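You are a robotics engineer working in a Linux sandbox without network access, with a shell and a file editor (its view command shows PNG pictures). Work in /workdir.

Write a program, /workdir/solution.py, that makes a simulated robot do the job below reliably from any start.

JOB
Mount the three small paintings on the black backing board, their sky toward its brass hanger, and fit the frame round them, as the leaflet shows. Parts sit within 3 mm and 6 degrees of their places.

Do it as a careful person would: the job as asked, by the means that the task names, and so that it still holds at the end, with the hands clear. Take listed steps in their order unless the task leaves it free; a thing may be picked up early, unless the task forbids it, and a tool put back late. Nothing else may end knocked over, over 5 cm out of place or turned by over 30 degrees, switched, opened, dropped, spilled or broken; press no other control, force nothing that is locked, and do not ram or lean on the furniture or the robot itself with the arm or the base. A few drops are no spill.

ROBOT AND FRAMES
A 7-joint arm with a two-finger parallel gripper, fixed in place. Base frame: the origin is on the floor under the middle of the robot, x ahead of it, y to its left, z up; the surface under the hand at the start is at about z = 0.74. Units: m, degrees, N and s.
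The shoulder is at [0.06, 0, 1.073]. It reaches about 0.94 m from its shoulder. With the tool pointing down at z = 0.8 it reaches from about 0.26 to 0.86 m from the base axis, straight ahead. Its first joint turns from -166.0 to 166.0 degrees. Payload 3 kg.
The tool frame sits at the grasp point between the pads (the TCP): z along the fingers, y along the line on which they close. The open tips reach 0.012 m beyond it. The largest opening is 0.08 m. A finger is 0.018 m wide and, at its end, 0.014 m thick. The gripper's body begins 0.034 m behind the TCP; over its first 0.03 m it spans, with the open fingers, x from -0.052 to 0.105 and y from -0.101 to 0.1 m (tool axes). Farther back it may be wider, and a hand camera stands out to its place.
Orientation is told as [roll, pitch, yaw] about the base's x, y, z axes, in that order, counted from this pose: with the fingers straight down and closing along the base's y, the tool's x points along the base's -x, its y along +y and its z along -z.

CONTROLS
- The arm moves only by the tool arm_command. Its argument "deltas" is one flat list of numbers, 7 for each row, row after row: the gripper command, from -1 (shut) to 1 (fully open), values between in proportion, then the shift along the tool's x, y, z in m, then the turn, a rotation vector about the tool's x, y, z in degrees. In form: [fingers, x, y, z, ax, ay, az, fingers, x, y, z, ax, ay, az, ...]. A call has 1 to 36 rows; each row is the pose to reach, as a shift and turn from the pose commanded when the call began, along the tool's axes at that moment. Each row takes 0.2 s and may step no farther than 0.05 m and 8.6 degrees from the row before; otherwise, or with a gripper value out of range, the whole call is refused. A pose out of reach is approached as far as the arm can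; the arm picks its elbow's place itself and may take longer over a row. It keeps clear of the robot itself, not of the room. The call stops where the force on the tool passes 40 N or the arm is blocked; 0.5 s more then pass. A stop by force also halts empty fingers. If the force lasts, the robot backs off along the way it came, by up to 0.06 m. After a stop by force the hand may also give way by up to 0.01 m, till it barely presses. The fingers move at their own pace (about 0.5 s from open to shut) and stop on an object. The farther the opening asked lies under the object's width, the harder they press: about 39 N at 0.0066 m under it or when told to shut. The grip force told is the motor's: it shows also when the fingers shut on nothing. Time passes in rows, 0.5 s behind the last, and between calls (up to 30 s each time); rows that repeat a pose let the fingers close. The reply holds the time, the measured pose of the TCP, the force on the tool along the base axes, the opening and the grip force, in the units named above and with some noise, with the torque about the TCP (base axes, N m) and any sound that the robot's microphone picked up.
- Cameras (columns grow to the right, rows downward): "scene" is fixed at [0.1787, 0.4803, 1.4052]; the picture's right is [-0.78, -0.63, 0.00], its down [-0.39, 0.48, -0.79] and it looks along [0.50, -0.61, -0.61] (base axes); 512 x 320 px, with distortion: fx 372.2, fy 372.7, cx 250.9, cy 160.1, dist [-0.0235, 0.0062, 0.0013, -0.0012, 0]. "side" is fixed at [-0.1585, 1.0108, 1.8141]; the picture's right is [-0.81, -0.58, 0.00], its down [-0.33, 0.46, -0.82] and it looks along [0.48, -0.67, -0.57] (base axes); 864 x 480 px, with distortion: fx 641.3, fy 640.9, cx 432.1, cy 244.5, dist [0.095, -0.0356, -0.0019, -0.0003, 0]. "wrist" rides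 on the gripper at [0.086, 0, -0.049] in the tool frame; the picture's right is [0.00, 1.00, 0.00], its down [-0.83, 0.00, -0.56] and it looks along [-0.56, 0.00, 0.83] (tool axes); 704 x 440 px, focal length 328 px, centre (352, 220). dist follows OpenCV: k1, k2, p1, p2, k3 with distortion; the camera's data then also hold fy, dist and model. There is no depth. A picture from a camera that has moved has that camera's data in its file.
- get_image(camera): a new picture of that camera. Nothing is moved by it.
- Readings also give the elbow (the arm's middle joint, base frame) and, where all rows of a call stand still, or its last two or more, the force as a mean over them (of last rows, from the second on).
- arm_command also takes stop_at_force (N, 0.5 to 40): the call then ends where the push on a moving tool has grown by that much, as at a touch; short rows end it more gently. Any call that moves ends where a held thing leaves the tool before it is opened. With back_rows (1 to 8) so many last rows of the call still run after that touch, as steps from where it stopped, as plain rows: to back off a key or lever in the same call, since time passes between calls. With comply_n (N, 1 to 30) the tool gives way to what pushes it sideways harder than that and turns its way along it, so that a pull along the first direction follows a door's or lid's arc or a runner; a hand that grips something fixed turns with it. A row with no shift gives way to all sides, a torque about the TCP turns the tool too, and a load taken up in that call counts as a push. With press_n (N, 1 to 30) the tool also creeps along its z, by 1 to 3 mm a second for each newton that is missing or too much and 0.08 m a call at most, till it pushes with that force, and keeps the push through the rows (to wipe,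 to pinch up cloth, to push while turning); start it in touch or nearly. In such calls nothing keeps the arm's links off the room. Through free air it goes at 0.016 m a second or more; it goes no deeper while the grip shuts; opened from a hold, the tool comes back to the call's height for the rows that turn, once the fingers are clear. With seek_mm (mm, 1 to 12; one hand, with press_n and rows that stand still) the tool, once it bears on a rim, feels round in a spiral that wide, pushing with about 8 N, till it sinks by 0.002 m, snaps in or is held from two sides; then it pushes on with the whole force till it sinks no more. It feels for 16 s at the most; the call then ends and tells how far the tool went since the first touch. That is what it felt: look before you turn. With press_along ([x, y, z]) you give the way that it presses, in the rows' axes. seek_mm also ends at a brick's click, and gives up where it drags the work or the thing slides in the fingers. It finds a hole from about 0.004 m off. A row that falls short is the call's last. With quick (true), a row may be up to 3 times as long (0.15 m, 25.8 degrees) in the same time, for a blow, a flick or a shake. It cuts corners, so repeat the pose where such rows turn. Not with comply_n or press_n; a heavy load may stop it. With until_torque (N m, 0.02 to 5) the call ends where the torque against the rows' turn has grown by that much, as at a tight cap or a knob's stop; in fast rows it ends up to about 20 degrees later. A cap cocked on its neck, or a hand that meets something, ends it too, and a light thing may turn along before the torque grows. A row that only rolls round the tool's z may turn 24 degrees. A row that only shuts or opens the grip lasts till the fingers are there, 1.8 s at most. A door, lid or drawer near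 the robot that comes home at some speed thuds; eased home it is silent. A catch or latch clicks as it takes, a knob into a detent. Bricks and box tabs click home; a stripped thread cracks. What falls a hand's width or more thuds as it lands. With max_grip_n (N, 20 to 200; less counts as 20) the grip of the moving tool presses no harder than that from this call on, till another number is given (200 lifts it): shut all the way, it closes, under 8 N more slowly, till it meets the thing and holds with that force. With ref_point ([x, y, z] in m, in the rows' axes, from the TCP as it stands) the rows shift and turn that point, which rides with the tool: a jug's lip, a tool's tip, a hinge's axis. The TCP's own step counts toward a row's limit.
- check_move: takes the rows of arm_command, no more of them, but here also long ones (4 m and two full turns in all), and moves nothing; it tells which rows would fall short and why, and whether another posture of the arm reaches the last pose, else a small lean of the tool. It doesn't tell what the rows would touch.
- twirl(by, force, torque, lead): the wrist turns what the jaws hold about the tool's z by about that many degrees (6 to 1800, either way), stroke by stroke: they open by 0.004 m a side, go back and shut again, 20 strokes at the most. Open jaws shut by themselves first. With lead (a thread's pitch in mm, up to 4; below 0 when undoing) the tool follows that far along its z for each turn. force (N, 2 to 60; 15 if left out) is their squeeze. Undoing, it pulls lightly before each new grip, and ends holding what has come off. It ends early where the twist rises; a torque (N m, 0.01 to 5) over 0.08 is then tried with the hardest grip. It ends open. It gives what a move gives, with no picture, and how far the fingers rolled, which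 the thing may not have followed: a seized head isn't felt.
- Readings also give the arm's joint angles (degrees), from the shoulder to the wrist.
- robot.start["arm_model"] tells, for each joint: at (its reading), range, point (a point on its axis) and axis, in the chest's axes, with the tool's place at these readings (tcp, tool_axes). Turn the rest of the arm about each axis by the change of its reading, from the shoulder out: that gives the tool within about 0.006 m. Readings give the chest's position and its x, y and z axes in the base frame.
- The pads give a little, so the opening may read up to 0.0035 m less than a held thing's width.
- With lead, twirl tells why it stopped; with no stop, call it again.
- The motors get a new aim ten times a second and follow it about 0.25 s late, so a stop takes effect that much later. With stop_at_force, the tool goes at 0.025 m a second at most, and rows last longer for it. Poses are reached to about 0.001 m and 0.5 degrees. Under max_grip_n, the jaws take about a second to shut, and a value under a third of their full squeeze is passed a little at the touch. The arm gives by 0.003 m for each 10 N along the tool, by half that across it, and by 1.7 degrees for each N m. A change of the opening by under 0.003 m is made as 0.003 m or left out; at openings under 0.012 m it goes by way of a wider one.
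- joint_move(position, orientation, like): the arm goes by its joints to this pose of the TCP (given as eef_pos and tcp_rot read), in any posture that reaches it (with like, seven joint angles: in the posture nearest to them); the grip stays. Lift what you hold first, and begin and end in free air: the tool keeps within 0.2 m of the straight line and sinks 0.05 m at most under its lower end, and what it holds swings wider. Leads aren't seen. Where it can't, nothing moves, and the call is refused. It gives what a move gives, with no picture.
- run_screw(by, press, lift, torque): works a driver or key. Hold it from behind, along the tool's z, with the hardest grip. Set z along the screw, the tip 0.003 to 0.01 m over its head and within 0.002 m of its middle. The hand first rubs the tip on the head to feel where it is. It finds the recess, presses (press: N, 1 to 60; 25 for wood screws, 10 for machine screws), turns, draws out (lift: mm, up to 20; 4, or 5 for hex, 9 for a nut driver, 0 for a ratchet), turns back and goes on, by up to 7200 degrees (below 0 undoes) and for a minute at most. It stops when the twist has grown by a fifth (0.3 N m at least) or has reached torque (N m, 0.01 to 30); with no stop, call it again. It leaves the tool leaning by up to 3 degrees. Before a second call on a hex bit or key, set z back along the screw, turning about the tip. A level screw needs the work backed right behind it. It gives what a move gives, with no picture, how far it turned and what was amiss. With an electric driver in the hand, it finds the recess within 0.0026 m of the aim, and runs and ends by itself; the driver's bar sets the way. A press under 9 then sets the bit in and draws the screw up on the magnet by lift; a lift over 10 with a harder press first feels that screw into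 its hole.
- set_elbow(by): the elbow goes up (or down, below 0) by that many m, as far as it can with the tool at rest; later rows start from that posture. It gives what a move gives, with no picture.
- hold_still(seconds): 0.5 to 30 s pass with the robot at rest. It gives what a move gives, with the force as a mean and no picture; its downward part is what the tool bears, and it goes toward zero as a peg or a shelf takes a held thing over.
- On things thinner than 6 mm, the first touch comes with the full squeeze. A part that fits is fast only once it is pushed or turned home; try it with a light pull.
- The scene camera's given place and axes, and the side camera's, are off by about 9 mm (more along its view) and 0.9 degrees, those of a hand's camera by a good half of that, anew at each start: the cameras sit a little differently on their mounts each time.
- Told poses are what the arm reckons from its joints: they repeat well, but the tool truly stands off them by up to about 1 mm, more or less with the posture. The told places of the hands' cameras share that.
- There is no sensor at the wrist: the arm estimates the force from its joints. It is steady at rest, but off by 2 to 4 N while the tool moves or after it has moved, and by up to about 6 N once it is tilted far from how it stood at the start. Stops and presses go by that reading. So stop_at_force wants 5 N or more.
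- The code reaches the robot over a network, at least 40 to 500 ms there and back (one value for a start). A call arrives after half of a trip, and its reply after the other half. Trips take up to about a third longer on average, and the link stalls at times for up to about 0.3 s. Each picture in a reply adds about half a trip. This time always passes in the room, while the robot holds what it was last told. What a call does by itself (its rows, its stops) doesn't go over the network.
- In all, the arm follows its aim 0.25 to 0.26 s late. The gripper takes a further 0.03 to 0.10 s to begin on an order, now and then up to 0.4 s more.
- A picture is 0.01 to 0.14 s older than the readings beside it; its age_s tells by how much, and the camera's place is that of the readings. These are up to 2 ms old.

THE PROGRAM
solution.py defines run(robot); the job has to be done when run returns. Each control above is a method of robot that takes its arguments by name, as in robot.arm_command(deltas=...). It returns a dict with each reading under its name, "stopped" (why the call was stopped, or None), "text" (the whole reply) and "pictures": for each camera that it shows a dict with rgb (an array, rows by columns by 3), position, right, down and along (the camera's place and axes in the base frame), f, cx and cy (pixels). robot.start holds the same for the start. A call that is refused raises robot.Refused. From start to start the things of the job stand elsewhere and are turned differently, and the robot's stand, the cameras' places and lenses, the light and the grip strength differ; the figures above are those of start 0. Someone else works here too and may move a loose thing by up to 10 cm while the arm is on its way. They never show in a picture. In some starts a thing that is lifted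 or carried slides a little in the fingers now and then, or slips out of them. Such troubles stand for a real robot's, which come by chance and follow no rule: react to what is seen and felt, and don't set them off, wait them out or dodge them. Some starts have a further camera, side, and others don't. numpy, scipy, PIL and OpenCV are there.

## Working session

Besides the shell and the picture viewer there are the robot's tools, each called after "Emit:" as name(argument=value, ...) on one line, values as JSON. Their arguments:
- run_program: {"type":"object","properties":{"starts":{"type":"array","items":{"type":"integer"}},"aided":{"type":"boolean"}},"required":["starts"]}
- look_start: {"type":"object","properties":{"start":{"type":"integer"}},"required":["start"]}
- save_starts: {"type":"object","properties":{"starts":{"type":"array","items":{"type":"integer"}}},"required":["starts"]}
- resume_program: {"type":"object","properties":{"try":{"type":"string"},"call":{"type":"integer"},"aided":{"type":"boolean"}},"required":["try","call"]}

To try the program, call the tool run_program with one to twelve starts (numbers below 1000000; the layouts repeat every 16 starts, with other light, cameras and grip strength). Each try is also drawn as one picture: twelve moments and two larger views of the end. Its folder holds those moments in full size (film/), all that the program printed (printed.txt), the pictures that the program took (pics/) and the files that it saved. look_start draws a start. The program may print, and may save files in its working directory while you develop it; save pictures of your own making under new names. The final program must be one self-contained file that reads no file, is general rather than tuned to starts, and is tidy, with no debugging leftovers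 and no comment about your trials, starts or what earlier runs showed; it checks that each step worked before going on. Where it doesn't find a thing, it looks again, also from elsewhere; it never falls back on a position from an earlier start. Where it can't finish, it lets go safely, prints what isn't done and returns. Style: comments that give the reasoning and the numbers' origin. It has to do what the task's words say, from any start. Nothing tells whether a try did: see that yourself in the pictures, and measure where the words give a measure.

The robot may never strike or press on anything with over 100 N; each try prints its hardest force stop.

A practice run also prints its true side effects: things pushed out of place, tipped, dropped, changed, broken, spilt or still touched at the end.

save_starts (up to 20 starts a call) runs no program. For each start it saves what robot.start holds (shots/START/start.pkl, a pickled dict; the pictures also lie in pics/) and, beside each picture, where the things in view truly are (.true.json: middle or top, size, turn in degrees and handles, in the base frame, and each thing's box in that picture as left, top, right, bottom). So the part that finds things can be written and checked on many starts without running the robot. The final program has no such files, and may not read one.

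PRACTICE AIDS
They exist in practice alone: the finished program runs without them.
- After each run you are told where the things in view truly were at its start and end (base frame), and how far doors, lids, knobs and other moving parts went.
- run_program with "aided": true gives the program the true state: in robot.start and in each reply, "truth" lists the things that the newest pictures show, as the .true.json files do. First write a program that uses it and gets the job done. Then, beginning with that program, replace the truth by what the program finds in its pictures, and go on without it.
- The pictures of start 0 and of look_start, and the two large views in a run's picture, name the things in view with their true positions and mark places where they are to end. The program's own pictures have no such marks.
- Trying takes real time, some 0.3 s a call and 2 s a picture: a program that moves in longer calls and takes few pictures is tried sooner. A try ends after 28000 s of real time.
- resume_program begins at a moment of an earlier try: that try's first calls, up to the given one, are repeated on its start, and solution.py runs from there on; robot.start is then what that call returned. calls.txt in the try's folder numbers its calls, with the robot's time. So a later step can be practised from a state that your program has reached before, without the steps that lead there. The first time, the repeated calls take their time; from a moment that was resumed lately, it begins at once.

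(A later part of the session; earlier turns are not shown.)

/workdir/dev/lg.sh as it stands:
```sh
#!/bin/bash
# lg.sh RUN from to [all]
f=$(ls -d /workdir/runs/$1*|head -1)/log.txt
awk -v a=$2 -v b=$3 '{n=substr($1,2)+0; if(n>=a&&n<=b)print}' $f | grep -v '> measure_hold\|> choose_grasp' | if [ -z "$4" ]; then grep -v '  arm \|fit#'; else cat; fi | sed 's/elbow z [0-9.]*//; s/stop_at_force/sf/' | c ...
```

Emit:
run_program(starts=[48,49,50,51,52,53,57,58,59,60,61,62])

```text
start 48: the program ran to its end; ended at 435 s after 227 calls; force stops 0; side effects: none; picture: runs/025_start48/film.png
truly, at the start (base frame, m): backing board middle [0.61, -0.13, 0.749], turned -90.0 degrees; lighthouse painting middle [0.544, -0.489, 0.754], turned -50.0 degrees; sunset painting middle [0.725, 0.195, 0.754], turned -96.0 degrees; sailing boat painting middle [0.612, 0.172, 0.754], turned 142.0 degrees; long frame moulding middle [0.635, 0.085, 0.759], turned 0.0 degrees; long frame moulding middle [0.635, -0.345, 0.759], turned 0.0 degrees; short frame moulding middle [0.69, -0.455, 0.759], turned 0.0 degrees; short frame moulding middle [0.517, 0.168, 0.759], turned 121.0 degrees
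truly, at the end (base frame, m): backing board middle [0.61, -0.13, 0.749], turned -90.0 degrees; lighthouse painting middle [0.598, -0.054, 0.757], turned -90.0 degrees; sunset painting middle [0.598, -0.129, 0.757], turned -90.0 degrees; sailing boat painting middle [0.599, -0.205, 0.757], turned -90.0 degrees; long frame moulding middle [0.64, -0.129, 0.762], turned 90.0 degrees; long frame moulding middle [0.558, -0.13, 0.762], turned -90.0 degrees; short frame moulding middle [0.599, -0.257, 0.762], turned 0.0 degrees; short frame moulding middle [0.599, -0.003, 0.762], turned -180.0 degrees; painting parts board middle [0.64, 0.15, 0.749], turned -90.0 degrees
[216] Setback: the short moulding does not sit in its place.
[227] Done: the paintings and the frame sit in their places.
[227] time 435 cpu 49

start 49: the program ran to its end; ended at 419 s after 232 calls; force stops 0; side effects: none; picture: runs/025_start49/film.png
truly, at the start (base frame, m): backing board middle [0.601, -0.144, 0.749], turned -90.0 degrees; lighthouse painting middle [0.588, -0.428, 0.754], turned -120.0 degrees; sunset painting middle [0.725, 0.195, 0.754], turned -96.0 degrees; sailing boat painting middle [0.522, 0.234, 0.754], turned 153.0 degrees; long frame moulding middle [0.497, 0.064, 0.759], turned 168.0 degrees; long frame moulding middle [0.635, -0.345, 0.759], turned 0.0 degrees; short frame moulding middle [0.69, -0.455, 0.759], turned 0.0 degrees; short frame moulding middle [0.485, 0.16, 0.759], turned -1.0 degrees; painting parts board middle [0.64, 0.15, 0.749], turned -90.0 degrees
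truly, at the end (base frame, m): backing board middle [0.601, -0.145, 0.749], turned -89.0 degrees; lighthouse painting middle [0.59, -0.069, 0.757], turned -90.0 degrees; sunset painting middle [0.59, -0.145, 0.757], turned -89.0 degrees; sailing boat painting middle [0.59, -0.221, 0.757], turned -90.0 degrees; long frame moulding middle [0.549, -0.145, 0.762], turned -89.0 degrees; long frame moulding middle [0.631, -0.144, 0.762], turned 91.0 degrees; short frame moulding middle [0.591, -0.272, 0.762], turned 1.0 degrees; short frame moulding middle [0.589, -0.018, 0.762], turned -179.0 degrees; painting parts board middle [0.64, 0.15, 0.749], turned -90.0 degrees
[193] Setback: the short moulding does not sit in its place.
[232] Done: the paintings and the frame sit in their places.
[232] time 419 cpu 48

start 50: the program ran to its end; ended at 1164 s after 431 calls; force stops 0; side effects: none; picture: runs/025_start50/film.png
truly, at the start (base frame, m): backing board middle [0.61, -0.03, 0.749], turned -90.0 degrees; lighthouse painting middle [0.531, -0.341, 0.754], turned 153.0 degrees; sunset painting middle [0.704, 0.29, 0.754], turned -93.0 degrees; sailing boat painting middle [0.596, 0.239, 0.754], turned -164.0 degrees; long frame moulding middle [0.501, 0.146, 0.759], turned 0.0 degrees; long frame moulding middle [0.635, -0.245, 0.759], turned 0.0 degrees; short frame moulding middle [0.69, -0.355, 0.759], turned 0.0 degrees; short frame moulding middle [0.521, 0.32, 0.759], turned 31.0 degrees; painting parts board middle [0.621, 0.24, 0.749], turned -87.0 degrees
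truly, at the end (base frame, m): backing board middle [0.611, -0.029, 0.749], turned -90.0 degrees; lighthouse painting middle [0.601, 0.047, 0.757], turned -90.0 degrees; sunset painting middle [0.601, -0.029, 0.757], turned -90.0 degrees; sailing boat painting middle [0.601, -0.104, 0.757], turned -90.0 degrees; long frame moulding middle [0.559, -0.029, 0.762], turned -90.0 degrees; long frame moulding middle [0.641, -0.028, 0.762], turned 90.0 degrees; short frame moulding middle [0.601, -0.156, 0.762], turned 0.0 degrees; short frame moulding middle [0.6, 0.098, 0.762], turned -179.0 degrees; painting parts board middle [0.621, 0.24, 0.749], turned -87.0 degrees
[52] Setback: the sunset painting has been moved.
[235] Setback: the short moulding does not sit in its place.
[257] Setback: the short moulding is not where it was.
[299] Setback: the short moulding is out of reach.
[336] Setback: the short moulding does not sit in its place.
[358] Setback: the short moulding is not where it was.
[380] Setback: the short moulding is not where it was.
[402] Setback: the short moulding is not where it was.
[424] Setback: the short moulding is not where it was.
[431] Done: the paintings and the frame sit in their places.
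[431] time 1164 cpu 422

start 51: the program ran to its end; ended at 441 s after 222 calls; force stops 0; side effects: none; picture: runs/025_start51/film.png
truly, at the start (base frame, m): backing board middle [0.71, -0.08, 0.749], turned -90.0 degrees; lighthouse painting middle [0.625, -0.415, 0.754], turned 25.0 degrees; sunset painting middle [0.825, 0.245, 0.754], turned -96.0 degrees; sailing boat painting middle [0.704, 0.3, 0.754], turned 62.0 degrees; long frame moulding middle [0.735, 0.135, 0.759], turned 0.0 degrees; long frame moulding middle [0.735, -0.295, 0.759], turned 0.0 degrees; short frame moulding middle [0.79, -0.405, 0.759], turned 0.0 degrees; short frame moulding middle [0.648, 0.174, 0.759], turned 177.0 degrees
truly, at the end (base frame, m): backing board middle [0.71, -0.081, 0.749], turned -90.0 degrees; lighthouse painting middle [0.699, -0.005, 0.757], turned -90.0 degrees; sunset painting middle [0.699, -0.081, 0.757], turned -90.0 degrees; sailing boat painting middle [0.698, -0.156, 0.757], turned -90.0 degrees; long frame moulding middle [0.658, -0.081, 0.762], turned -90.0 degrees; long frame moulding middle [0.74, -0.081, 0.762], turned 90.0 degrees; short frame moulding middle [0.698, -0.208, 0.762], turned 0.0 degrees; short frame moulding middle [0.699, 0.046, 0.762], turned -180.0 degrees
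[222] Done: the paintings and the frame sit in their places.
[222] time 441 cpu 38

start 52: the program ran to its end; ended at 353 s after 217 calls; force stops 0; side effects: none; picture: runs/025_start52/film.png
truly, at the start (base frame, m): backing board middle [0.61, -0.13, 0.749], turned -90.0 degrees; lighthouse painting middle [0.582, -0.453, 0.754], turned -81.0 degrees; sunset painting middle [0.711, 0.185, 0.754], turned -97.0 degrees; sailing boat painting middle [0.621, 0.186, 0.754], turned 92.0 degrees; long frame moulding middle [0.62, 0.076, 0.759], turned -1.0 degrees; long frame moulding middle [0.635, -0.345, 0.759], turned 0.0 degrees; short frame moulding middle [0.69, -0.455, 0.759], turned 0.0 degrees; short frame moulding middle [0.541, 0.249, 0.759], turned -51.0 degrees; painting parts board middle [0.626, 0.141, 0.749], turned -91.0 degrees
truly, at the end (base frame, m): backing board middle [0.61, -0.13, 0.749], turned -90.0 degrees; lighthouse painting middle [0.598, -0.055, 0.757], turned -90.0 degrees; sunset painting middle [0.599, -0.13, 0.757], turned -89.0 degrees; sailing boat painting middle [0.6, -0.206, 0.757], turned -90.0 degrees; long frame moulding middle [0.64, -0.13, 0.762], turned 90.0 degrees; long frame moulding middle [0.558, -0.131, 0.762], turned -90.0 degrees; short frame moulding middle [0.6, -0.258, 0.762], turned 0.0 degrees; short frame moulding middle [0.598, -0.003, 0.762], turned -179.0 degrees; painting parts board middle [0.626, 0.141, 0.749], turned -91.0 degrees
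[217] Done: the paintings and the frame sit in their places.
[217] time 353 cpu 29

start 53: the program ran to its end; ended at 487 s after 243 calls; force stops 0; side effects: none; picture: runs/025_start53/film.png
truly, at the start (base frame, m): backing board middle [0.71, -0.18, 0.749], turned -90.0 degrees; lighthouse painting middle [0.67, -0.493, 0.754], turned 81.0 degrees; sunset painting middle [0.811, 0.136, 0.754], turned -98.0 degrees; sailing boat painting middle [0.598, 0.088, 0.754], turned 165.0 degrees; long frame moulding middle [0.717, 0.029, 0.759], turned -2.0 degrees; long frame moulding middle [0.735, -0.395, 0.759], turned 0.0 degrees; short frame moulding middle [0.79, -0.505, 0.759], turned 0.0 degrees; short frame moulding middle [0.63, 0.187, 0.759], turned -144.0 degrees
truly, at the end (base frame, m): backing board middle [0.709, -0.182, 0.749], turned -91.0 degrees; lighthouse painting middle [0.699, -0.105, 0.757], turned -91.0 degrees; sunset painting middle [0.698, -0.181, 0.757], turned -91.0 degrees; sailing boat painting middle [0.697, -0.258, 0.757], turned -91.0 degrees; long frame moulding middle [0.739, -0.182, 0.762], turned 89.0 degrees; long frame moulding middle [0.657, -0.181, 0.762], turned -91.0 degrees; short frame moulding middle [0.696, -0.309, 0.762], turned -1.0 degrees; short frame moulding middle [0.7, -0.054, 0.762], turned 179.0 degrees; painting parts board middle [0.724, 0.094, 0.749], turned -92.0 degrees
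[243] Done: the paintings and the frame sit in their places.
[243] time 487 cpu 52

start 57: the program ran to its end; ended at 454 s after 220 calls; force stops 0; side effects: none; picture: runs/025_start57/film.png
truly, at the start (base frame, m): backing board middle [0.6, -0.031, 0.749], turned 87.0 degrees; lighthouse painting middle [0.574, -0.401, 0.754], turned -9.0 degrees; sunset painting middle [0.757, 0.294, 0.754], turned -97.0 degrees; sailing boat painting middle [0.667, 0.296, 0.754], turned 92.0 degrees; long frame moulding middle [0.665, 0.186, 0.759], turned -1.0 degrees; long frame moulding middle [0.685, -0.245, 0.759], turned 0.0 degrees; short frame moulding middle [0.656, -0.318, 0.759], turned -177.0 degrees; short frame moulding middle [0.6, 0.331, 0.759], turned 89.0 degrees; painting parts board middle [0.671, 0.251, 0.749], turned -91.0 degrees
truly, at the end (base frame, m): backing board middle [0.601, -0.031, 0.749], turned 87.0 degrees; lighthouse painting middle [0.609, -0.107, 0.757], turned 87.0 degrees; sunset painting middle [0.612, -0.032, 0.757], turned 87.0 degrees; sailing boat painting middle [0.616, 0.045, 0.757], turned 87.0 degrees; long frame moulding middle [0.571, -0.03, 0.762], turned -93.0 degrees; long frame moulding middle [0.653, -0.033, 0.762], turned 87.0 degrees; short frame moulding middle [0.606, -0.159, 0.762], turned -3.0 degrees; short frame moulding middle [0.618, 0.095, 0.762], turned 177.0 degrees
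[220] Done: the paintings and the frame sit in their places.
[220] time 454 cpu 31

start 58: the program ran to its end; ended at 404 s after 216 calls; force stops 0; side effects: none; picture: runs/025_start58/film.png
truly, at the start (base frame, m): backing board middle [0.61, 0.17, 0.749], turned -90.0 degrees; lighthouse painting middle [0.578, -0.13, 0.754], turned 69.0 degrees; sunset painting middle [0.711, 0.495, 0.754], turned -96.0 degrees; sailing boat painting middle [0.594, 0.507, 0.754], turned 3.0 degrees; long frame moulding middle [0.487, 0.349, 0.759], turned -5.0 degrees; long frame moulding middle [0.51, -0.021, 0.759], turned -3.0 degrees; short frame moulding middle [0.686, -0.148, 0.759], turned 0.0 degrees; short frame moulding middle [0.496, 0.477, 0.759], turned -34.0 degrees
truly, at the end (base frame, m): backing board middle [0.612, 0.17, 0.749], turned -90.0 degrees; lighthouse painting middle [0.601, 0.246, 0.757], turned -90.0 degrees; sunset painting middle [0.601, 0.17, 0.757], turned -90.0 degrees; sailing boat painting middle [0.601, 0.093, 0.757], turned -90.0 degrees; long frame moulding middle [0.56, 0.17, 0.762], turned -90.0 degrees; long frame moulding middle [0.642, 0.17, 0.762], turned 90.0 degrees; short frame moulding middle [0.601, 0.043, 0.762], turned 0.0 degrees; short frame moulding middle [0.602, 0.297, 0.762], turned -180.0 degrees; moulding parts board middle [0.636, -0.103, 0.749], turned -90.0 degrees
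[216] Done: the paintings and the frame sit in their places.
[216] time 404 cpu 30

start 59: the program ran to its end; ended at 366 s after 225 calls; force stops 0; side effects: none; picture: runs/025_start59/film.png
truly, at the start (base frame, m): backing board middle [0.61, 0.17, 0.749], turned -90.0 degrees; lighthouse painting middle [0.533, -0.201, 0.754], turned 138.0 degrees; sunset painting middle [0.719, 0.492, 0.754], turned -99.0 degrees; sailing boat painting middle [0.601, 0.532, 0.754], turned 98.0 degrees; long frame moulding middle [0.495, 0.38, 0.759], turned -10.0 degrees; long frame moulding middle [0.635, -0.045, 0.759], turned 0.0 degrees; short frame moulding middle [0.69, -0.155, 0.759], turned 0.0 degrees; short frame moulding middle [0.534, 0.498, 0.759], turned -93.0 degrees; moulding parts board middle [0.64, -0.11, 0.749], turned -90.0 degrees
truly, at the end (base frame, m): backing board middle [0.61, 0.17, 0.749], turned -90.0 degrees; lighthouse painting middle [0.599, 0.247, 0.757], turned -90.0 degrees; sunset painting middle [0.599, 0.17, 0.757], turned -90.0 degrees; sailing boat painting middle [0.6, 0.095, 0.757], turned -90.0 degrees; long frame moulding middle [0.558, 0.171, 0.762], turned -90.0 degrees; long frame moulding middle [0.64, 0.17, 0.762], turned 90.0 degrees; short frame moulding middle [0.6, 0.043, 0.762], turned 0.0 degrees; short frame moulding middle [0.599, 0.298, 0.762], turned -180.0 degrees; moulding parts board middle [0.64, -0.11, 0.749], turned -90.0 degrees
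[225] Done: the paintings and the frame sit in their places.
[225] time 366 cpu 28

start 60: the program ran to its end; ended at 2045 s after 867 calls; force stops 1, the hardest at 40 N; side effects: none; picture: runs/025_start60/film.png
truly, at the start (base frame, m): backing board middle [0.66, -0.08, 0.749], turned -90.0 degrees; lighthouse painting middle [0.599, -0.35, 0.754], turned -173.0 degrees; sunset painting middle [0.768, 0.239, 0.754], turned -99.0 degrees; sailing boat painting middle [0.652, 0.277, 0.754], turned 118.0 degrees; long frame moulding middle [0.673, 0.133, 0.759], turned -3.0 degrees; long frame moulding middle [0.682, -0.291, 0.759], turned -5.0 degrees; short frame moulding middle [0.727, -0.405, 0.759], turned -5.0 degrees; short frame moulding middle [0.57, 0.279, 0.759], turned 82.0 degrees
truly, at the end (base frame, m): backing board middle [0.651, -0.096, 0.749], turned -88.0 degrees; lighthouse painting middle [0.638, -0.02, 0.757], turned -88.0 degrees; sunset painting middle [0.641, -0.096, 0.757], turned -88.0 degrees; sailing boat painting middle [0.643, -0.172, 0.757], turned -88.0 degrees; long frame moulding middle [0.599, -0.098, 0.762], turned -88.0 degrees; long frame moulding middle [0.681, -0.095, 0.762], turned 92.0 degrees; short frame moulding middle [0.73, -0.406, 0.759], turned -5.0 degrees; short frame moulding middle [0.636, 0.031, 0.762], turned -178.0 degrees; painting parts board middle [0.695, 0.198, 0.749], turned -93.0 degrees
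[80] Setback: the sailing boat painting has been moved.
[104] Setback: the sailing boat painting slipped out of the fingers.
[129] Setback: the sailing boat painting can't be made out in the fingers.
[188] Setback: the long moulding slipped out of the fingers.
[357] Setback: the board is not where it was.
[428] Setback: the board is not where it was.
[458] Setback: the long moulding slipped out of the fingers.
[709] Setback: a pose was out of reach.
[722] Setback: a pose was out of reach.
[735] Setback: a pose was out of reach.
[748] Setback: a pose was out of reach.
[761] Setback: a pose was out of reach.
[774] Setback: a pose was out of reach.
[787] Setback: a pose was out of reach.
[800] Setback: a pose was out of reach.
[813] Setback: a pose was out of reach.
[826] Setback: a pose was out of reach.
[839] Setback: a pose was out of reach.
[852] Setback: a pose was out of reach.
[865] Setback: a pose was out of reach.
[867] Not done: the short moulding is not in its place.
[867] time 2045 cpu 339

start 61: the program ran to its end; ended at 374 s after 241 calls; force stops 0; side effects: none; picture: runs/025_start61/film.png
truly, at the start (base frame, m): backing board middle [0.601, 0.157, 0.749], turned -93.0 degrees; lighthouse painting middle [0.565, -0.147, 0.754], turned 163.0 degrees; sunset painting middle [0.725, 0.495, 0.754], turned -96.0 degrees; sailing boat painting middle [0.612, 0.482, 0.754], turned 105.0 degrees; long frame moulding middle [0.484, 0.389, 0.759], turned 179.0 degrees; long frame moulding middle [0.635, -0.045, 0.759], turned 0.0 degrees; short frame moulding middle [0.69, -0.155, 0.759], turned 0.0 degrees; short frame moulding middle [0.54, 0.49, 0.759], turned -90.0 degrees; painting parts board middle [0.64, 0.45, 0.749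], turned -90.0 degrees
truly, at the end (base frame, m): backing board middle [0.602, 0.158, 0.749], turned -92.0 degrees; lighthouse painting middle [0.594, 0.234, 0.757], turned -93.0 degrees; sunset painting middle [0.591, 0.158, 0.757], turned -92.0 degrees; sailing boat painting middle [0.588, 0.083, 0.757], turned -93.0 degrees; long frame moulding middle [0.55, 0.16, 0.762], turned -92.0 degrees; long frame moulding middle [0.632, 0.157, 0.762], turned 88.0 degrees; short frame moulding middle [0.585, 0.031, 0.762], turned -3.0 degrees; short frame moulding middle [0.596, 0.285, 0.762], turned 178.0 degrees; moulding parts board middle [0.64, -0.11, 0.749], turned -90.0 degrees
[146] Setback: the long moulding slipped out of the fingers.
[241] Done: the paintings and the frame sit in their places.
[241] time 374 cpu 36

start 62: the program ran to its end; ended at 513 s after 242 calls; force stops 0; side effects: none; picture: runs/025_start62/film.png
truly, at the start (base frame, m): backing board middle [0.605, -0.221, 0.749], turned -92.0 degrees; lighthouse painting middle [0.542, -0.528, 0.754], turned 105.0 degrees; sunset painting middle [0.718, 0.101, 0.754], turned -94.0 degrees; sailing boat painting middle [0.596, 0.083, 0.754], turned 93.0 degrees; long frame moulding middle [0.632, -0.011, 0.759], turned 2.0 degrees; long frame moulding middle [0.609, -0.43, 0.759], turned 1.0 degrees; short frame moulding middle [0.666, -0.539, 0.759], turned 1.0 degrees; short frame moulding middle [0.534, 0.091, 0.759], turned -88.0 degrees
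truly, at the end (base frame, m): backing board middle [0.605, -0.221, 0.749], turned -91.0 degrees; lighthouse painting middle [0.596, -0.145, 0.757], turned -92.0 degrees; sunset painting middle [0.594, -0.22, 0.757], turned -92.0 degrees; sailing boat painting middle [0.591, -0.297, 0.757], turned -91.0 degrees; long frame moulding middle [0.635, -0.221, 0.762], turned 88.0 degrees; long frame moulding middle [0.553, -0.22, 0.762], turned -91.0 degrees; short frame moulding middle [0.591, -0.348, 0.762], turned -1.0 degrees; short frame moulding middle [0.597, -0.093, 0.762], turned 179.0 degrees; painting parts board middle [0.635, 0.053, 0.749], turned -88.0 degrees
[86] Setback: the sailing boat painting slipped out of the fingers.
[242] Done: the paintings and the frame sit in their places.
[242] time 513 cpu 40
```

```bash
cd /workdir; W=130 dev/lg.sh 025_start48 200 227 all | grep -v '  arm\|fit#.*short.*\] 0\.[0-4]' | tail -32; echo; W=130 dev/lg.sh 025_start49 180 205 all | grep -v '  arm' | tail -32
```

```text
[209 t405] < measure_hold [ 0.3  0.9 28.3] [-0.1  1.   0.3] part (598.5,-258.2,749.2) y0.5 t1.0
[212 t410] > inspect 6
[216 t415]     fit#718 backin [214, 216] 0.82 638 (597.6,-130.6,740.0) y-89.8 t0.0 d [-0.2  0.5  0. ] [ 0.  -0.  -0.1]
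[216 t415]     fit#719 lighth [214, 216] 0.97 86 (596.5,-55.4,749.8) y-89.9 t2.1 d [ 0.8 -0.9  0.8] [-2.  -0.7 -0.1]
[216 t415]     fit#720 sunset [214, 216] 0.87 66 (596.9,-129.8,749.2) y-89.9 t0.7 d [-0.8 -0.6  0.2] [-0.6 -0.1 -0.1]
[216 t415]     fit#721 sailin [214, 216] 0.93 91 (597.8,-205.1,749.4) y-89.7 t1.0 d [-1.5  0.   0.4] [-1.   0.2  0.1]
[216 t415]     fit#722 long m [214, 216] 0.77 210 (638.8,-130.2,748.9) y90.2 t0.4 d [ 0.3 -0.2 -0.1] [-0.4  0.  -0. ]
[216 t415]     fit#723 long m [214, 216] 0.86 271 (556.5,-130.6,748.9) y-89.9 t0.2 d [-0.2 -0.  -0.1] [ 0.1 -0.2 -0.1]
[216 t415]     fit#724 short  [214, 216] 0.83 114 (595.9,-4.6,749.8) y-179.2 t1.2 d [1.3 0.9 0.8] [ 1.  -0.7  0.7]
[216 t415]     fit#725 short  [214, 216] 0.80 103 (595.9,-255.7,751.0) y-0.6 t1.3 d [-2.1  2.   2. ] [ 0.4  1.2 -0.7]
[216 t415] < inspect [0, 1, 2, 3, 4, 5] board (597.6,-130.6,740.0) y-89.8 t0.0
[216 t415] PRINT Setback: the short moulding does not sit in its place.
[217 t418] > inspect 6
[221 t423]     fit#726 backin [219, 221] 0.83 642 (597.8,-130.3,739.6) y-89.8 t0.0 d [-0.3  0.3 -0.4] [ 0. -0.  0.]
[221 t423]     fit#727 lighth [219, 221] 0.92 82 (596.8,-55.2,749.2) y-89.8 t1.9 d [ 0.9 -0.8  0.6] [-1.9 -0.3 -0. ]
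[221 t423]     fit#728 sunset [219, 221] 0.89 78 (597.0,-129.6,749.1) y-90.0 t1.6 d [-0.7 -0.8  0.5] [-1.6  0.3 -0.2]
[221 t423]     fit#729 sailin [219, 221] 0.87 85 (598.2,-205.4,748.8) y-89.8 t0.7 d [-0.9  0.1  0.2] [-0.7  0.1 -0. ]
[221 t423]     fit#730 long m [219, 221] 0.79 216 (639.1,-129.5,748.6) y90.1 t0.5 d [ 0.7 -0.3 -0. ] [-0.4  0.2 -0.1]
[221 t423]     fit#731 long m [219, 221] 0.88 279 (556.6,-130.3,748.4) y-89.9 t0.4 d [-0.2 -0.2 -0.2] [-0.4 -0.2 -0.1]
[221 t423]     fit#732 short  [219, 221] 0.86 118 (596.9,-4.3,750.2) y179.4 t2.1 d [0.5 1.  1.6] [ 0.1  2.1 -0.8]
[221 t423]     fit#733 short  [219, 221] 0.80 103 (596.1,-255.7,750.7) y-0.6 t1.2 d [-2.1  1.6  2.1] [ 0.3  1.1 -0.7]
[225 t430]     fit#734 backin [223, 225] 0.72 557 (597.5,-130.3,740.2) y-89.9 t0.0 d [ 0.  -0.3  0.2] [-0. -0. -0.]
[225 t430]     fit#735 lighth [223, 225] 0.74 80 (596.7,-55.4,749.1) y-90.0 t0.7 d [ 1.1 -0.6 -0.1] [-0.6 -0.3 -0.1]
[225 t430]     fit#736 sunset [223, 225] 0.80 73 (597.3,-129.9,748.4) y-89.6 t0.6 d [-0.4 -0.2 -0.8] [-0.1  0.6  0.2]
[225 t430]     fit#737 sailin [223, 225] 0.91 83 (598.4,-205.4,748.3) y-89.7 t0.9 d [-0.9  0.7 -0.9] [0.7 0.5 0.2]
[225 t430]     fit#738 long m [223, 225] 0.73 201 (638.8,-128.8,749.5) y90.1 t1.5 d [ 1.4 -0.3  0.3] [-1.5  0.1 -0.1]
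[225 t430]     fit#739 long m [223, 225] 0.89 280 (556.5,-130.4,749.5) y-89.9 t0.3 d [-0.   0.   0.3] [ 0.1 -0.3 -0.1]
[225 t430]     fit#740 short  [223, 225] 0.84 109 (598.4,-2.7,747.1) y-179.6 t0.4 d [-1.2 -0.6 -2.2] [ 0.4 -0.2  0.2]
[225 t430]     fit#741 short  [223, 225] 0.82 107 (598.2,-258.6,747.2) y0.4 t0.5 d [ 0.4 -1.3 -2. ] [-0.4  0.2  0.3]
[225 t430] < inspect [0, 1, 2, 3, 4, 5, 6] board (597.5,-130.3,740.2) y-89.9 t0.0
[227 t435] PRINT Done: the paintings and the frame sit in their places.
[227 t435] PRINT time 435 cpu 49

[193 t352] PRINT Setback: the short moulding does not sit in its place.
[194 t354] > inspect 5
[198 t359]     fit#816 backin [196, 198] 0.89 586 (590.1,-143.2,740.0) y-89.5 t0.0 d [-0.   0.1  0. ] [-0.  0.  0.]
[198 t359]     fit#817 lighth [196, 198] 0.97 74 (590.4,-67.0,748.4) y-89.9 t1.2 d [-0.1  1.  -0.7] [ 1.  -0.5 -0.5]
[198 t359]     fit#818 sunset [196, 198] 0.92 70 (590.4,-142.8,748.7) y-89.6 t0.4 d [-0.4  0.3 -0.3] [ 0.4 -0.1 -0.1]
[198 t359]     fit#819 sailin [196, 198] 0.97 84 (590.0,-219.0,748.7) y-89.7 t0.2 d [-0.2 -0.9 -0.3] [ 0.2 -0.1 -0.2]
[198 t359]     fit#820 long m [196, 198] 0.93 261 (631.1,-142.9,749.0) y90.7 t0.3 d [-0.1  0.1 -0. ] [ 0.3 -0.1  0.1]
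[198 t359]     fit#821 long m [196, 198] 0.86 266 (548.9,-143.8,749.1) y-89.5 t0.4 d [ 0.3 -0.2  0. ] [-0.4  0.  -0.1]
[198 t359]     fit#822 short  [196, 198] 0.82 107 (590.3,-15.3,747.3) y-179.7 t1.1 d [-1.3 -0.8 -1.7] [ 1.1  0.  -0.2]
[198 t359] < inspect [0, 1, 2, 3, 4, 5] board (590.1,-143.2,740.0) y-89.5 t0.0
[198 t359] > do_step 6
[198 t359] > survey short moulding
[202 t368]     fit#824 sunset [200, 202] 0.25 14 (684.7,-471.3,743.0) y-0.4 t5.1 d [-2.3 -0.4 -2.9] [ 1.1  4.5 -1.3]
[202 t368]     fit#826 sunset [200, 202] 0.27 12 (709.3,-470.9,745.3) y0.5 t0.2 d [-1.2 -0.3 -0.6] [-0.3 -0.1  0.1]
[202 t368]     fit#828 sunset [200, 202] 0.34 15 (680.0,-441.6,746.7) y179.9 t0.6 d [-0.4 -0.   0.1] [ 0.1 -0.  -0.1]
[202 t368]     fit#837 long m [200, 202] 0.47 56 (620.3,-133.2,779.5) y94.4 t174.1 d [ 0.4 -1.2 -4.9] [ 3.3 -0.3  0.4]
[202 t368]     fit#838 long m [200, 202] 0.41 29 (605.2,-137.6,756.6) y-86.0 t92.7 d [-0.  -0.4 -2. ] [-2.7  1.8  0.1]
[202 t368]     fit#839 long m [200, 202] 0.41 32 (631.6,-135.7,756.1) y94.5 t86.8 d [-0.5 -0.2  2.1] [2.9 1.2 0.3]
[202 t368]     fit#848 long m [200, 202] 0.25 38 (851.6,-242.5,757.7) y-93.0 t91.8 d [ 0.  -1.2  0.3] [-1.2  1.3 -0.4]
[202 t368]     fit#849 long m [200, 202] 0.26 46 (850.4,-243.8,760.2) y89.8 t90.1 d [-4.1  3.3 -2.1] [0.1 2.3 3.7]
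[202 t368]     fit#850 long m [200, 202] 0.26 43 (864.7,-243.2,772.5) y-95.8 t176.1 d [-2.9 -0.8 -0.2] [-3.3  1.3  1.6]
[202 t368]     fit#859 long m [200, 202] 0.20 29 (761.2,-379.1,752.5) y-90.2 t90.9 d [-0.3  1.8  1.3] [-0.6  0.6 -0.9]
[202 t368]     fit#860 long m [200, 202] 0.25 43 (773.6,-381.5,767.5) y-89.7 t178.6 d [ 0.4 -1.7  2.6] [1.4 0.3 0.3]
[202 t368]     fit#861 long m [200, 202] 0.31 45 (773.0,-385.3,768.2) y89.8 t177.8 d [-0.4  1.3  2.2] [-1.7 -0.4  0.3]
[202 t368]     fit#870 short  [200, 202] 0.70 31 (683.5,-437.5,761.9) y-180.0 t82.8 d [ 2.2 -4.1 -0.9] [ 5.6  0.5 -1.1]
[202 t368]     fit#871 short  [200, 202] 1.00 61 (691.3,-453.4,771.3) y-179.5 t178.1 d [-0.4 -0.4  1.1] [ 0.3 -0.8 -0.1]
[202 t368]     fit#872 short  [200, 202] 0.89 64 (692.0,-453.7,745.1) y0.5 t1.8 d [ 0.8 -0.5 -1.1] [-0.3 -1.   0.2]
[202 t368]     fit#881 short  [200, 202] 0.31 51 (847.9,-298.6,757.2) y92.9 t95.2 d [ 0.4  1.2 -0.4] [ 3.6 -0.   0.8]
[202 t368]     fit#882 short  [200, 202] 0.35 54 (861.4,-295.2,770.3) y-81.1 t174.2 d [ 0.4 -0.4  0.4] [-3.  -1.5 -0.5]
[202 t368]     fit#883 short  [200, 202] 0.42 51 (858.3,-295.0,778.3) y106.2 t170.6 d [ 1.2 -1.7 -2.1] [ 8.6 -0.2  1.8]
[202 t368] < survey short (692.0,-453.7,745.1) y0.5 t1.8
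[203 t374] > examine short moulding
```

```bash
cd /workdir && W=150 dev/lg.sh 025_start50 200 431 | grep -v '> inspect\|> survey\|> do_step\|> examine' | cut -c1-150 | head -60; W=130 dev/lg.sh 025_start50 230 240 all | grep 'short\|back'
```

```text
[207 t404] < inspect [0, 1, 2, 3, 4, 5] board (600.3,-28.8,740.4) y-89.9 t0.0
[212 t413] < examine (690.4,-354.7,746.0) y0.2 t0.5 roll 0
[212 t413] > take short moulding
[213 t413] < choose_grasp cost 0.1 [ 0.  0. 29.] [0. 0. 0.] gap 0.0320
[221 t428] < measure_hold [ 0.5 -0.7 29.2] [ 0.2  1.2 -0.1] part (690.5,-354.4,789.1) y-0.1 t1.3
[221 t428] > mount 6
[223 t432] < measure_hold [ 0.4 -0.7 29.4] [ 0.3  1.1 -0.1] part (600.5,-159.5,789.5) y-0.1 t0.1
[225 t434] < measure_hold [ 0.4 -0.7 29.7] [ 0.2  0.7 -0.1] part (600.5,-160.1,761.5) y-0.1 t0.5
[228 t439] < measure_hold [ 0.3 -0.7 29.6] [ 0.   0.7 -0.1] part (600.7,-156.5,749.1) y0.5 t0.2
[235 t450] < inspect [0, 1, 2, 3, 4, 5] board (600.5,-29.3,740.0) y-89.8 t0.0
[235 t450] PRINT Setback: the short moulding does not sit in its place.
[240 t458] < inspect [0, 1, 2, 3, 4, 5] board (600.3,-29.3,740.2) y-89.8 t0.0
[252 t506] < survey sunset(575.6,-110.3,746.0) y90.6 t17.5; sunset(621.8,-156.4,746.3) y179.8 t35.8; short (621.8,-116.4,762.0) y88.5 t13.3
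[257 t543] PRINT Setback: the short moulding is not where it was.
[262 t556] < inspect [0, 1, 2, 3, 4, 5] board (600.2,-29.6,740.2) y-89.8 t0.0
[278 t627] < survey sunset(610.3,-156.2,746.3) y-179.7 t34.9; short (868.7,-66.8,782.7) y76.5 t39.6
[291 t679] < examine (871.6,-88.2,802.6) y94.0 t144.7 roll -150
[291 t679] > stand_up short moulding
[295 t700] > free_edges short moulding
[295 t700] < free_edges ['(640.7,-419.9,740.0) y-0.0 t0.0', '(490.7,-309.8,740.0) y-90.0 t0.0', '(660.7,-419.9,740.0) y-0.0 t0.0', 39]
[299 t708] < examine (871.2,-88.5,802.7) y93.1 t144.6 roll -149
[299 t708] > take short moulding
[299 t708] PRINT Setback: the short moulding is out of reach.
[304 t728] < inspect [0, 1, 2, 3, 4, 5] board (600.3,-29.1,739.8) y-89.8 t0.0
[308 t738] < survey sunset(575.6,-107.4,745.7) y89.3 t17.6; short (601.0,-157.6,747.7) y0.6 t0.4
[313 t755] < examine (601.1,-156.6,747.5) y0.6 t1.4 roll 1
[313 t755] > take short moulding
[314 t755] < choose_grasp cost 0.2 [ 0.  0. 29.] [0. 0. 0.] gap 0.0320
[322 t769] < measure_hold [-1.1 -0.8 29.7] [ 0.3 -1.5  0.2] part (601.2,-155.1,788.9) y0.4 t0.5
[322 t769] > mount 6
[324 t771] < measure_hold [-1.3 -0.8 30.2] [ 0.4 -2.   0.2] part (600.6,-160.0,788.5) y0.0 t0.4
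[326 t773] < measure_hold [-1.3 -0.8 30.3] [ 0.4 -2.3  0.1] part (600.2,-159.3,761.0) y0.5 t0.4
[329 t778] < measure_hold [-0.7 -0.7 29.3] [-0.2 -0.5  0.2] part (600.9,-155.0,749.5) y0.4 t1.5
[336 t790] < inspect [0, 1, 2, 3, 4, 5] board (600.3,-28.7,740.2) y-89.7 t0.0
[336 t790] PRINT Setback: the short moulding does not sit in its place.
[341 t799] < inspect [0, 1, 2, 3, 4, 5] board (600.3,-28.4,739.8) y-89.7 t0.0
[353 t845] < survey lighth(570.2,-104.2,747.3) y90.3 t1.1; sunset(606.8,-155.5,746.4) y-179.6 t35.5; short (548.2,-18.6,768.1) y-93.6 t11.0
[358 t878] PRINT Setback: the short moulding is not where it was.
[363 t892] < inspect [0, 1, 2, 3, 4, 5] board (600.5,-28.6,739.9) y-89.7 t0.0
[375 t951] < survey lighth(569.8,-103.8,746.8) y90.3 t2.0; sunset(580.7,-154.5,746.6) y-179.9 t33.2; short (587.7,-112.9,806.8) y-89.1 t115.6
[380 t978] PRINT Setback: the short moulding is not where it was.
[385 t990] < inspect [0, 1, 2, 3, 4, 5] board (600.5,-28.4,739.9) y-89.7 t0.0
[397 t1039] < survey lighth(570.1,-104.5,748.0) y90.2 t0.7; sunset(607.2,-155.1,746.5) y-179.6 t34.9; short (622.3,-115.4,762.1) y89.9 t1.2
[402 t1072] PRINT Setback: the short moulding is not where it was.
[407 t1086] < inspect [0, 1, 2, 3, 4, 5] board (600.2,-28.9,740.1) y-89.7 t0.0
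[419 t1126] < survey sunset(606.8,-155.5,746.3) y-179.6 t35.5; short (626.0,-115.4,759.4) y89.4 t1.0; short (590.2,-113.3,804.5) y-88.5 t116.5
[424 t1150] PRINT Setback: the short moulding is not where it was.
[429 t1158] < inspect [0, 1, 2, 3, 4, 5, 6] board (600.4,-28.5,740.0) y-89.7 t0.0
[431 t1164] PRINT Done: the paintings and the frame sit in their places.
[431 t1164] PRINT time 1164 cpu 422
[235 t450]     fit#491 backin [233, 235] 0.89 684 (600.5,-29.3,740.0) y-89.8 t0.0 d [-0.2  0.3  0. ] [ 0.  -0.   0.2]
[235 t450]     fit#497 short  [233, 235] 0.82 117 (599.9,97.9,748.1) y-179.9 t1.0 d [-0.  -0.1 -1. ] [ 1.  -0.3 -0.1]
[235 t450]     fit#498 short  [233, 235] 0.85 111 (603.0,-158.3,746.9) y0.8 t1.1 d [ 1.9 -2.1 -2.2] [-1.  -0.4  0.5]
[235 t450] PRINT Setback: the short moulding does not sit in its place.
[240 t458]     fit#499 backin [238, 240] 0.86 662 (600.3,-29.3,740.2) y-89.8 t0.0 d [ 0.1 -0.1  0.2] [ 0. -0.  0.]
[240 t458]     fit#505 short  [238, 240] 0.78 109 (600.6,98.2,747.6) y180.0 t0.9 d [-0.8 -0.5 -1.7] [ 0.9 -0.2 -0.3]
[240 t458]     fit#506 short  [238, 240] 0.84 105 (603.3,-158.7,746.6) y0.9 t1.2 d [ 2.4 -2.4 -2.6] [-1.1 -0.5  0.6]
[240 t458] > survey short moulding
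```

```bash
cd /workdir && W=140 dev/lg.sh 025_start60 104 470 | grep -v '> inspect\|> survey\|> do_step\|> examine\|< inspect\|> take' | cut -c1-135 | head -90
```

```text
[104 t246] PRINT Setback: the sailing boat painting slipped out of the fingers.
[115 t269] < survey sailin(753.4,153.2,759.1) y177.4 t38.9; long m(681.1,-289.7,746.5) y-4.6 t0.0; short (569.1,278.7,749.0) y81.9 t1.6
[120 t284] < examine (751.6,153.0,761.6) y177.2 t38.9 roll 39
[121 t284] < choose_grasp cost 5.1 [-8.   3.5 17.9] [ -0.   30.4 177.4] gap 0.0749
[129 t299] PRINT Setback: the sailing boat painting can't be made out in the fingers.
[130 t304] > set_aside
[131 t304] > lay_down
[145 t348] < survey sailin(664.9,238.5,758.8) y-120.9 t4.9; long m(680.7,-289.7,746.5) y-4.6 t0.3; long m(671.2,134.0,746.5) y-2.6 t0.7
[150 t366] < examine (669.9,241.9,745.7) y-119.9 t0.1 roll -0
[151 t366] < choose_grasp cost 0.4 [-8.   0.  15.5] [  0.   0. 180.] gap 0.0620
[159 t381] < measure_hold [-8.3  0.6 16. ] [-0.2 -0.3  0.2] part (670.0,241.3,788.4) y-119.7 t0.3
[159 t381] > mount 2
[161 t387] < measure_hold [-8.3  0.5 15.9] [-0.1 -0.4  0.1] part (649.0,-155.2,789.6) y-89.9 t0.2
[163 t390] < measure_hold [-8.4  0.6 15.9] [-0.1 -0.3  0.1] part (649.2,-155.0,761.0) y-89.8 t0.1
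[166 t394] < measure_hold [-8.4  0.5 15.9] [-0.2 -0.3  0.1] part (649.5,-155.2,749.0) y-89.8 t0.2
[178 t417] < examine (680.7,-289.4,747.0) y-4.6 t0.5 roll 0
[179 t417] < choose_grasp cost 0.7 [-53.3   0.   29. ] [0. 0. 0.] gap 0.0320
[187 t432] < measure_hold [-53.1  -0.5  29.1] [0.2 0.4 0.5] part (680.6,-289.0,790.4) y-5.0 t0.3
[187 t432] > mount 3
[188 t436] PRINT Setback: the long moulding slipped out of the fingers.
[197 t455] < survey long m(698.3,-206.8,758.9) y51.0 t71.3; long m(670.3,133.3,750.1) y-2.6 t1.7; short (569.1,278.8,748.3) y81.8 t1.4;
[202 t473] < examine (671.2,134.3,745.9) y-2.6 t0.3 roll 0
[203 t473] < choose_grasp cost 0.8 [-53.3   0.   29. ] [0. 0. 0.] gap 0.0320
[211 t488] < measure_hold [-52.3  -0.4  27.6] [0.5 1.3 0.7] part (671.3,134.9,792.0) y-3.0 t1.1
[211 t488] > mount 3
[213 t497] < measure_hold [-52.7  -0.5  28.1] [0.1 0.9 0.5] part (688.9,-78.1,790.3) y90.6 t0.7
[215 t501]   elbow [0.3039, -0.113, 1.2579] [0.6918, -0.1325, 0.7988]
[217 t502] < measure_hold [-53.2  -0.6  25.5] [ 0.3 -1.5 -0.2] part (689.9,-80.6,765.1) y90.5 t2.6
[219 t506]   elbow [0.3059, -0.0812, 1.272] [0.6888, -0.1319, 0.8099]
[220 t508] > set_aside
[221 t508] > lay_down
[223 t521] < measure_hold [-52.4  -0.4  24.5] [ 0.6 -0.6 -0.1] part (460.6,179.9,791.5) y89.9 t1.1
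[232 t539] < examine (459.0,180.3,739.8) y90.0 t1.4 roll 1
[233 t539] < choose_grasp cost 0.9 [-53.3   0.   29. ] [0. 0. 0.] gap 0.0320
[241 t555] < measure_hold [-52.4  -0.4  27.6] [ 1.1 -3.   0.2] part (459.2,177.9,788.3) y89.8 t3.3
[241 t555] > mount 3
[243 t561] < measure_hold [-53.9  -0.7  30. ] [ 0.6 -7.2 -0. ] part (688.0,-79.7,783.2) y90.6 t4.0
[245 t563] < measure_hold [-53.9  -0.7  30.2] [ 0.7 -7.4 -0. ] part (689.8,-78.8,789.1) y90.1 t0.2
[247 t566] < measure_hold [-54.4  -0.6  29.4] [  0.4 -10.    0. ] part (691.4,-79.2,763.7) y90.2 t3.1
[249 t568] < measure_hold [-54.8  -0.6  29.1] [  0.9 -14.2  -0.3] part (690.5,-79.5,762.8) y90.8 t3.8
[251 t570] < measure_hold [-55.3  -0.8  28.2] [  1.7 -17.2  -0.6] part (690.2,-79.5,762.9) y90.9 t3.7
[253 t575] < measure_hold [-56.3  -0.6  26.2] [  1.  -22.5  -0.5] part (689.5,-80.0,761.2) y90.1 t4.7
[255 t582]   elbow [0.3029, -0.114, 1.26] [0.6875, -0.1371, 0.8196]
[256 t583] > set_aside
[257 t583] > lay_down
[259 t595] < measure_hold [-56.2  -0.1  26.6] [  1.2 -23.5  -0. ] part (491.4,-478.6,788.9) y149.5 t0.9
[265 t607]   elbow [0.273, -0.2362, 1.1461] [0.5396, -0.5089, 0.8145]
[270 t621] < examine (490.2,-479.2,740.3) y150.4 t2.9 roll -3
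[271 t621] < choose_grasp cost 1.0 [53.2  0.  29. ] [  0.   0. 180.] gap 0.0320
[279 t638] < measure_hold [53.   0.6 29.4] [-0.3 -0.1  0.2] part (489.5,-479.9,789.9) y150.2 t0.3
[279 t638] > mount 3
[281 t645] < measure_hold [52.9  0.4 29.1] [-0.3 -0.2  0.2] part (689.3,-79.6,791.3) y90.3 t0.3
[283 t648] < measure_hold [52.9  0.4 29.1] [ 0.  -1.1  0.1] part (689.3,-80.7,767.0) y90.4 t1.6
[285 t650] < measure_hold [52.6  0.4 28.8] [ 0.1 -3.2  0. ] part (688.4,-83.7,765.9) y90.7 t2.6
[287 t652] < measure_hold [52.4  0.4 28.7] [ 0.1 -5.6  0. ] part (688.4,-82.9,765.5) y90.6 t2.7
[289 t654] < measure_hold [52.1  0.3 28.4] [ 0.1 -8.2  0.1] part (688.6,-83.3,766.0) y90.6 t2.9
[290 t657] > set_aside
[291 t657] > lay_down
[293 t667] < measure_hold [51.6  0.3 27.9] [ 0.3 -8.9  0.1] part (490.0,-150.2,790.7) y60.1 t0.6
[302 t686] < examine (488.3,-151.3,740.3) y60.3 t1.1 roll 1
[303 t686] < choose_grasp cost 0.9 [-53.3   0.   29. ] [0. 0. 0.] gap 0.0320
[311 t703] < measure_hold [-52.7  -0.6  27.9] [0.5 0.3 0.2] part (487.9,-151.5,791.1) y60.0 t0.6
[311 t703] > mount 3
[313 t707] < measure_hold [-52.7  -0.6  27.8] [0.5 0.6 0.3] part (687.8,-81.7,791.5) y90.2 t0.9
[315 t711] < measure_hold [-52.7  -0.6  27.9] [0.3 0.5 0.3] part (687.5,-81.6,790.1) y90.7 t0.1
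[317 t714] < measure_hold [-53.1  -0.5  27.3] [ 0.2 -1.8 -0. ] part (688.6,-82.0,764.4) y91.1 t2.8
[319 t716] < measure_hold [-53.6  -0.6  27.1] [ 0.6 -6.3 -0.3] part (688.5,-82.9,761.9) y91.4 t4.1
[321 t718] < measure_hold [-54.1  -0.7  26.9] [  1.1 -10.1  -0.7] part (689.1,-83.7,761.5) y91.1 t4.4
[323 t722]   elbow [0.3111, -0.0568, 1.2741] [0.6867, -0.1388, 0.8193]
[324 t724] > set_aside
[325 t724] > lay_down
[327 t737] < measure_hold [-54.4  -0.6  28. ] [  1. -15.  -0.] part (459.3,176.9,784.7) y89.7 t4.9
[336 t755] < examine (455.1,179.8,739.7) y90.0 t1.2 roll 1
[337 t755] < choose_grasp cost 0.8 [-53.3   0.   29. ] [0. 0. 0.] gap 0.0320
[345 t771] < measure_hold [-52.9  -0.5  27.6] [0.8 1.3 0.4] part (454.5,180.0,792.2) y89.5 t1.7
[345 t771] > mount 3
[347 t777] < measure_hold [-53.3  -0.5  28.1] [0.5 1.2 0.4] part (688.0,-82.5,789.9) y90.9 t0.4
[349 t781] < measure_hold [-53.3  -0.5  28.1] [0.6 1.1 0.3] part (686.0,-85.0,790.3) y90.9 t0.1
[351 t786] < measure_hold [-53.6  -0.6  28. ] [ 0.3 -1.3 -0. ] part (686.7,-85.8,764.5) y91.4 t2.9
[353 t788] < measure_hold [-54.1  -0.6  28.4] [ 0.8 -5.7 -0.6] part (686.8,-86.1,761.4) y91.4 t4.5
[355 t791] < measure_hold [-54.7  -0.8  27.6] [  1.4 -10.5  -0.6] part (686.3,-86.5,761.2) y90.7 t4.6
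[357 t796] < measure_hold [-55.6  -0.6  25. ] [  0.5 -14.9  -0.2] part (685.9,-89.5,761.4) y90.1 t4.7
[357 t796] PRINT Setback: the board is not where it was.
[359 t800]   elbow [0.299, -0.113, 1.265] [0.6842, -0.1443, 0.8171]
[360 t802] > set_aside
[361 t802] > lay_down
[363 t812] < measure_hold [-55.5  -0.6  25.1] [  0.7 -15.2  -0.2] part (520.9,-60.2,789.6) y89.7 t0.3
[376 t842] < survey long m(522.1,-63.2,736.1) y89.9 t3.9; long m(677.2,-208.7,759.5) y-120.0 t87.9; short (568.8,280.3,746.5) y81.8 t0.
[381 t857] < examine (519.3,-58.7,740.0) y89.9 t1.4 roll 1
[382 t857] < choose_grasp cost 1.0 [-53.3   0.   29. ] [0. 0. 0.] gap 0.0320
```

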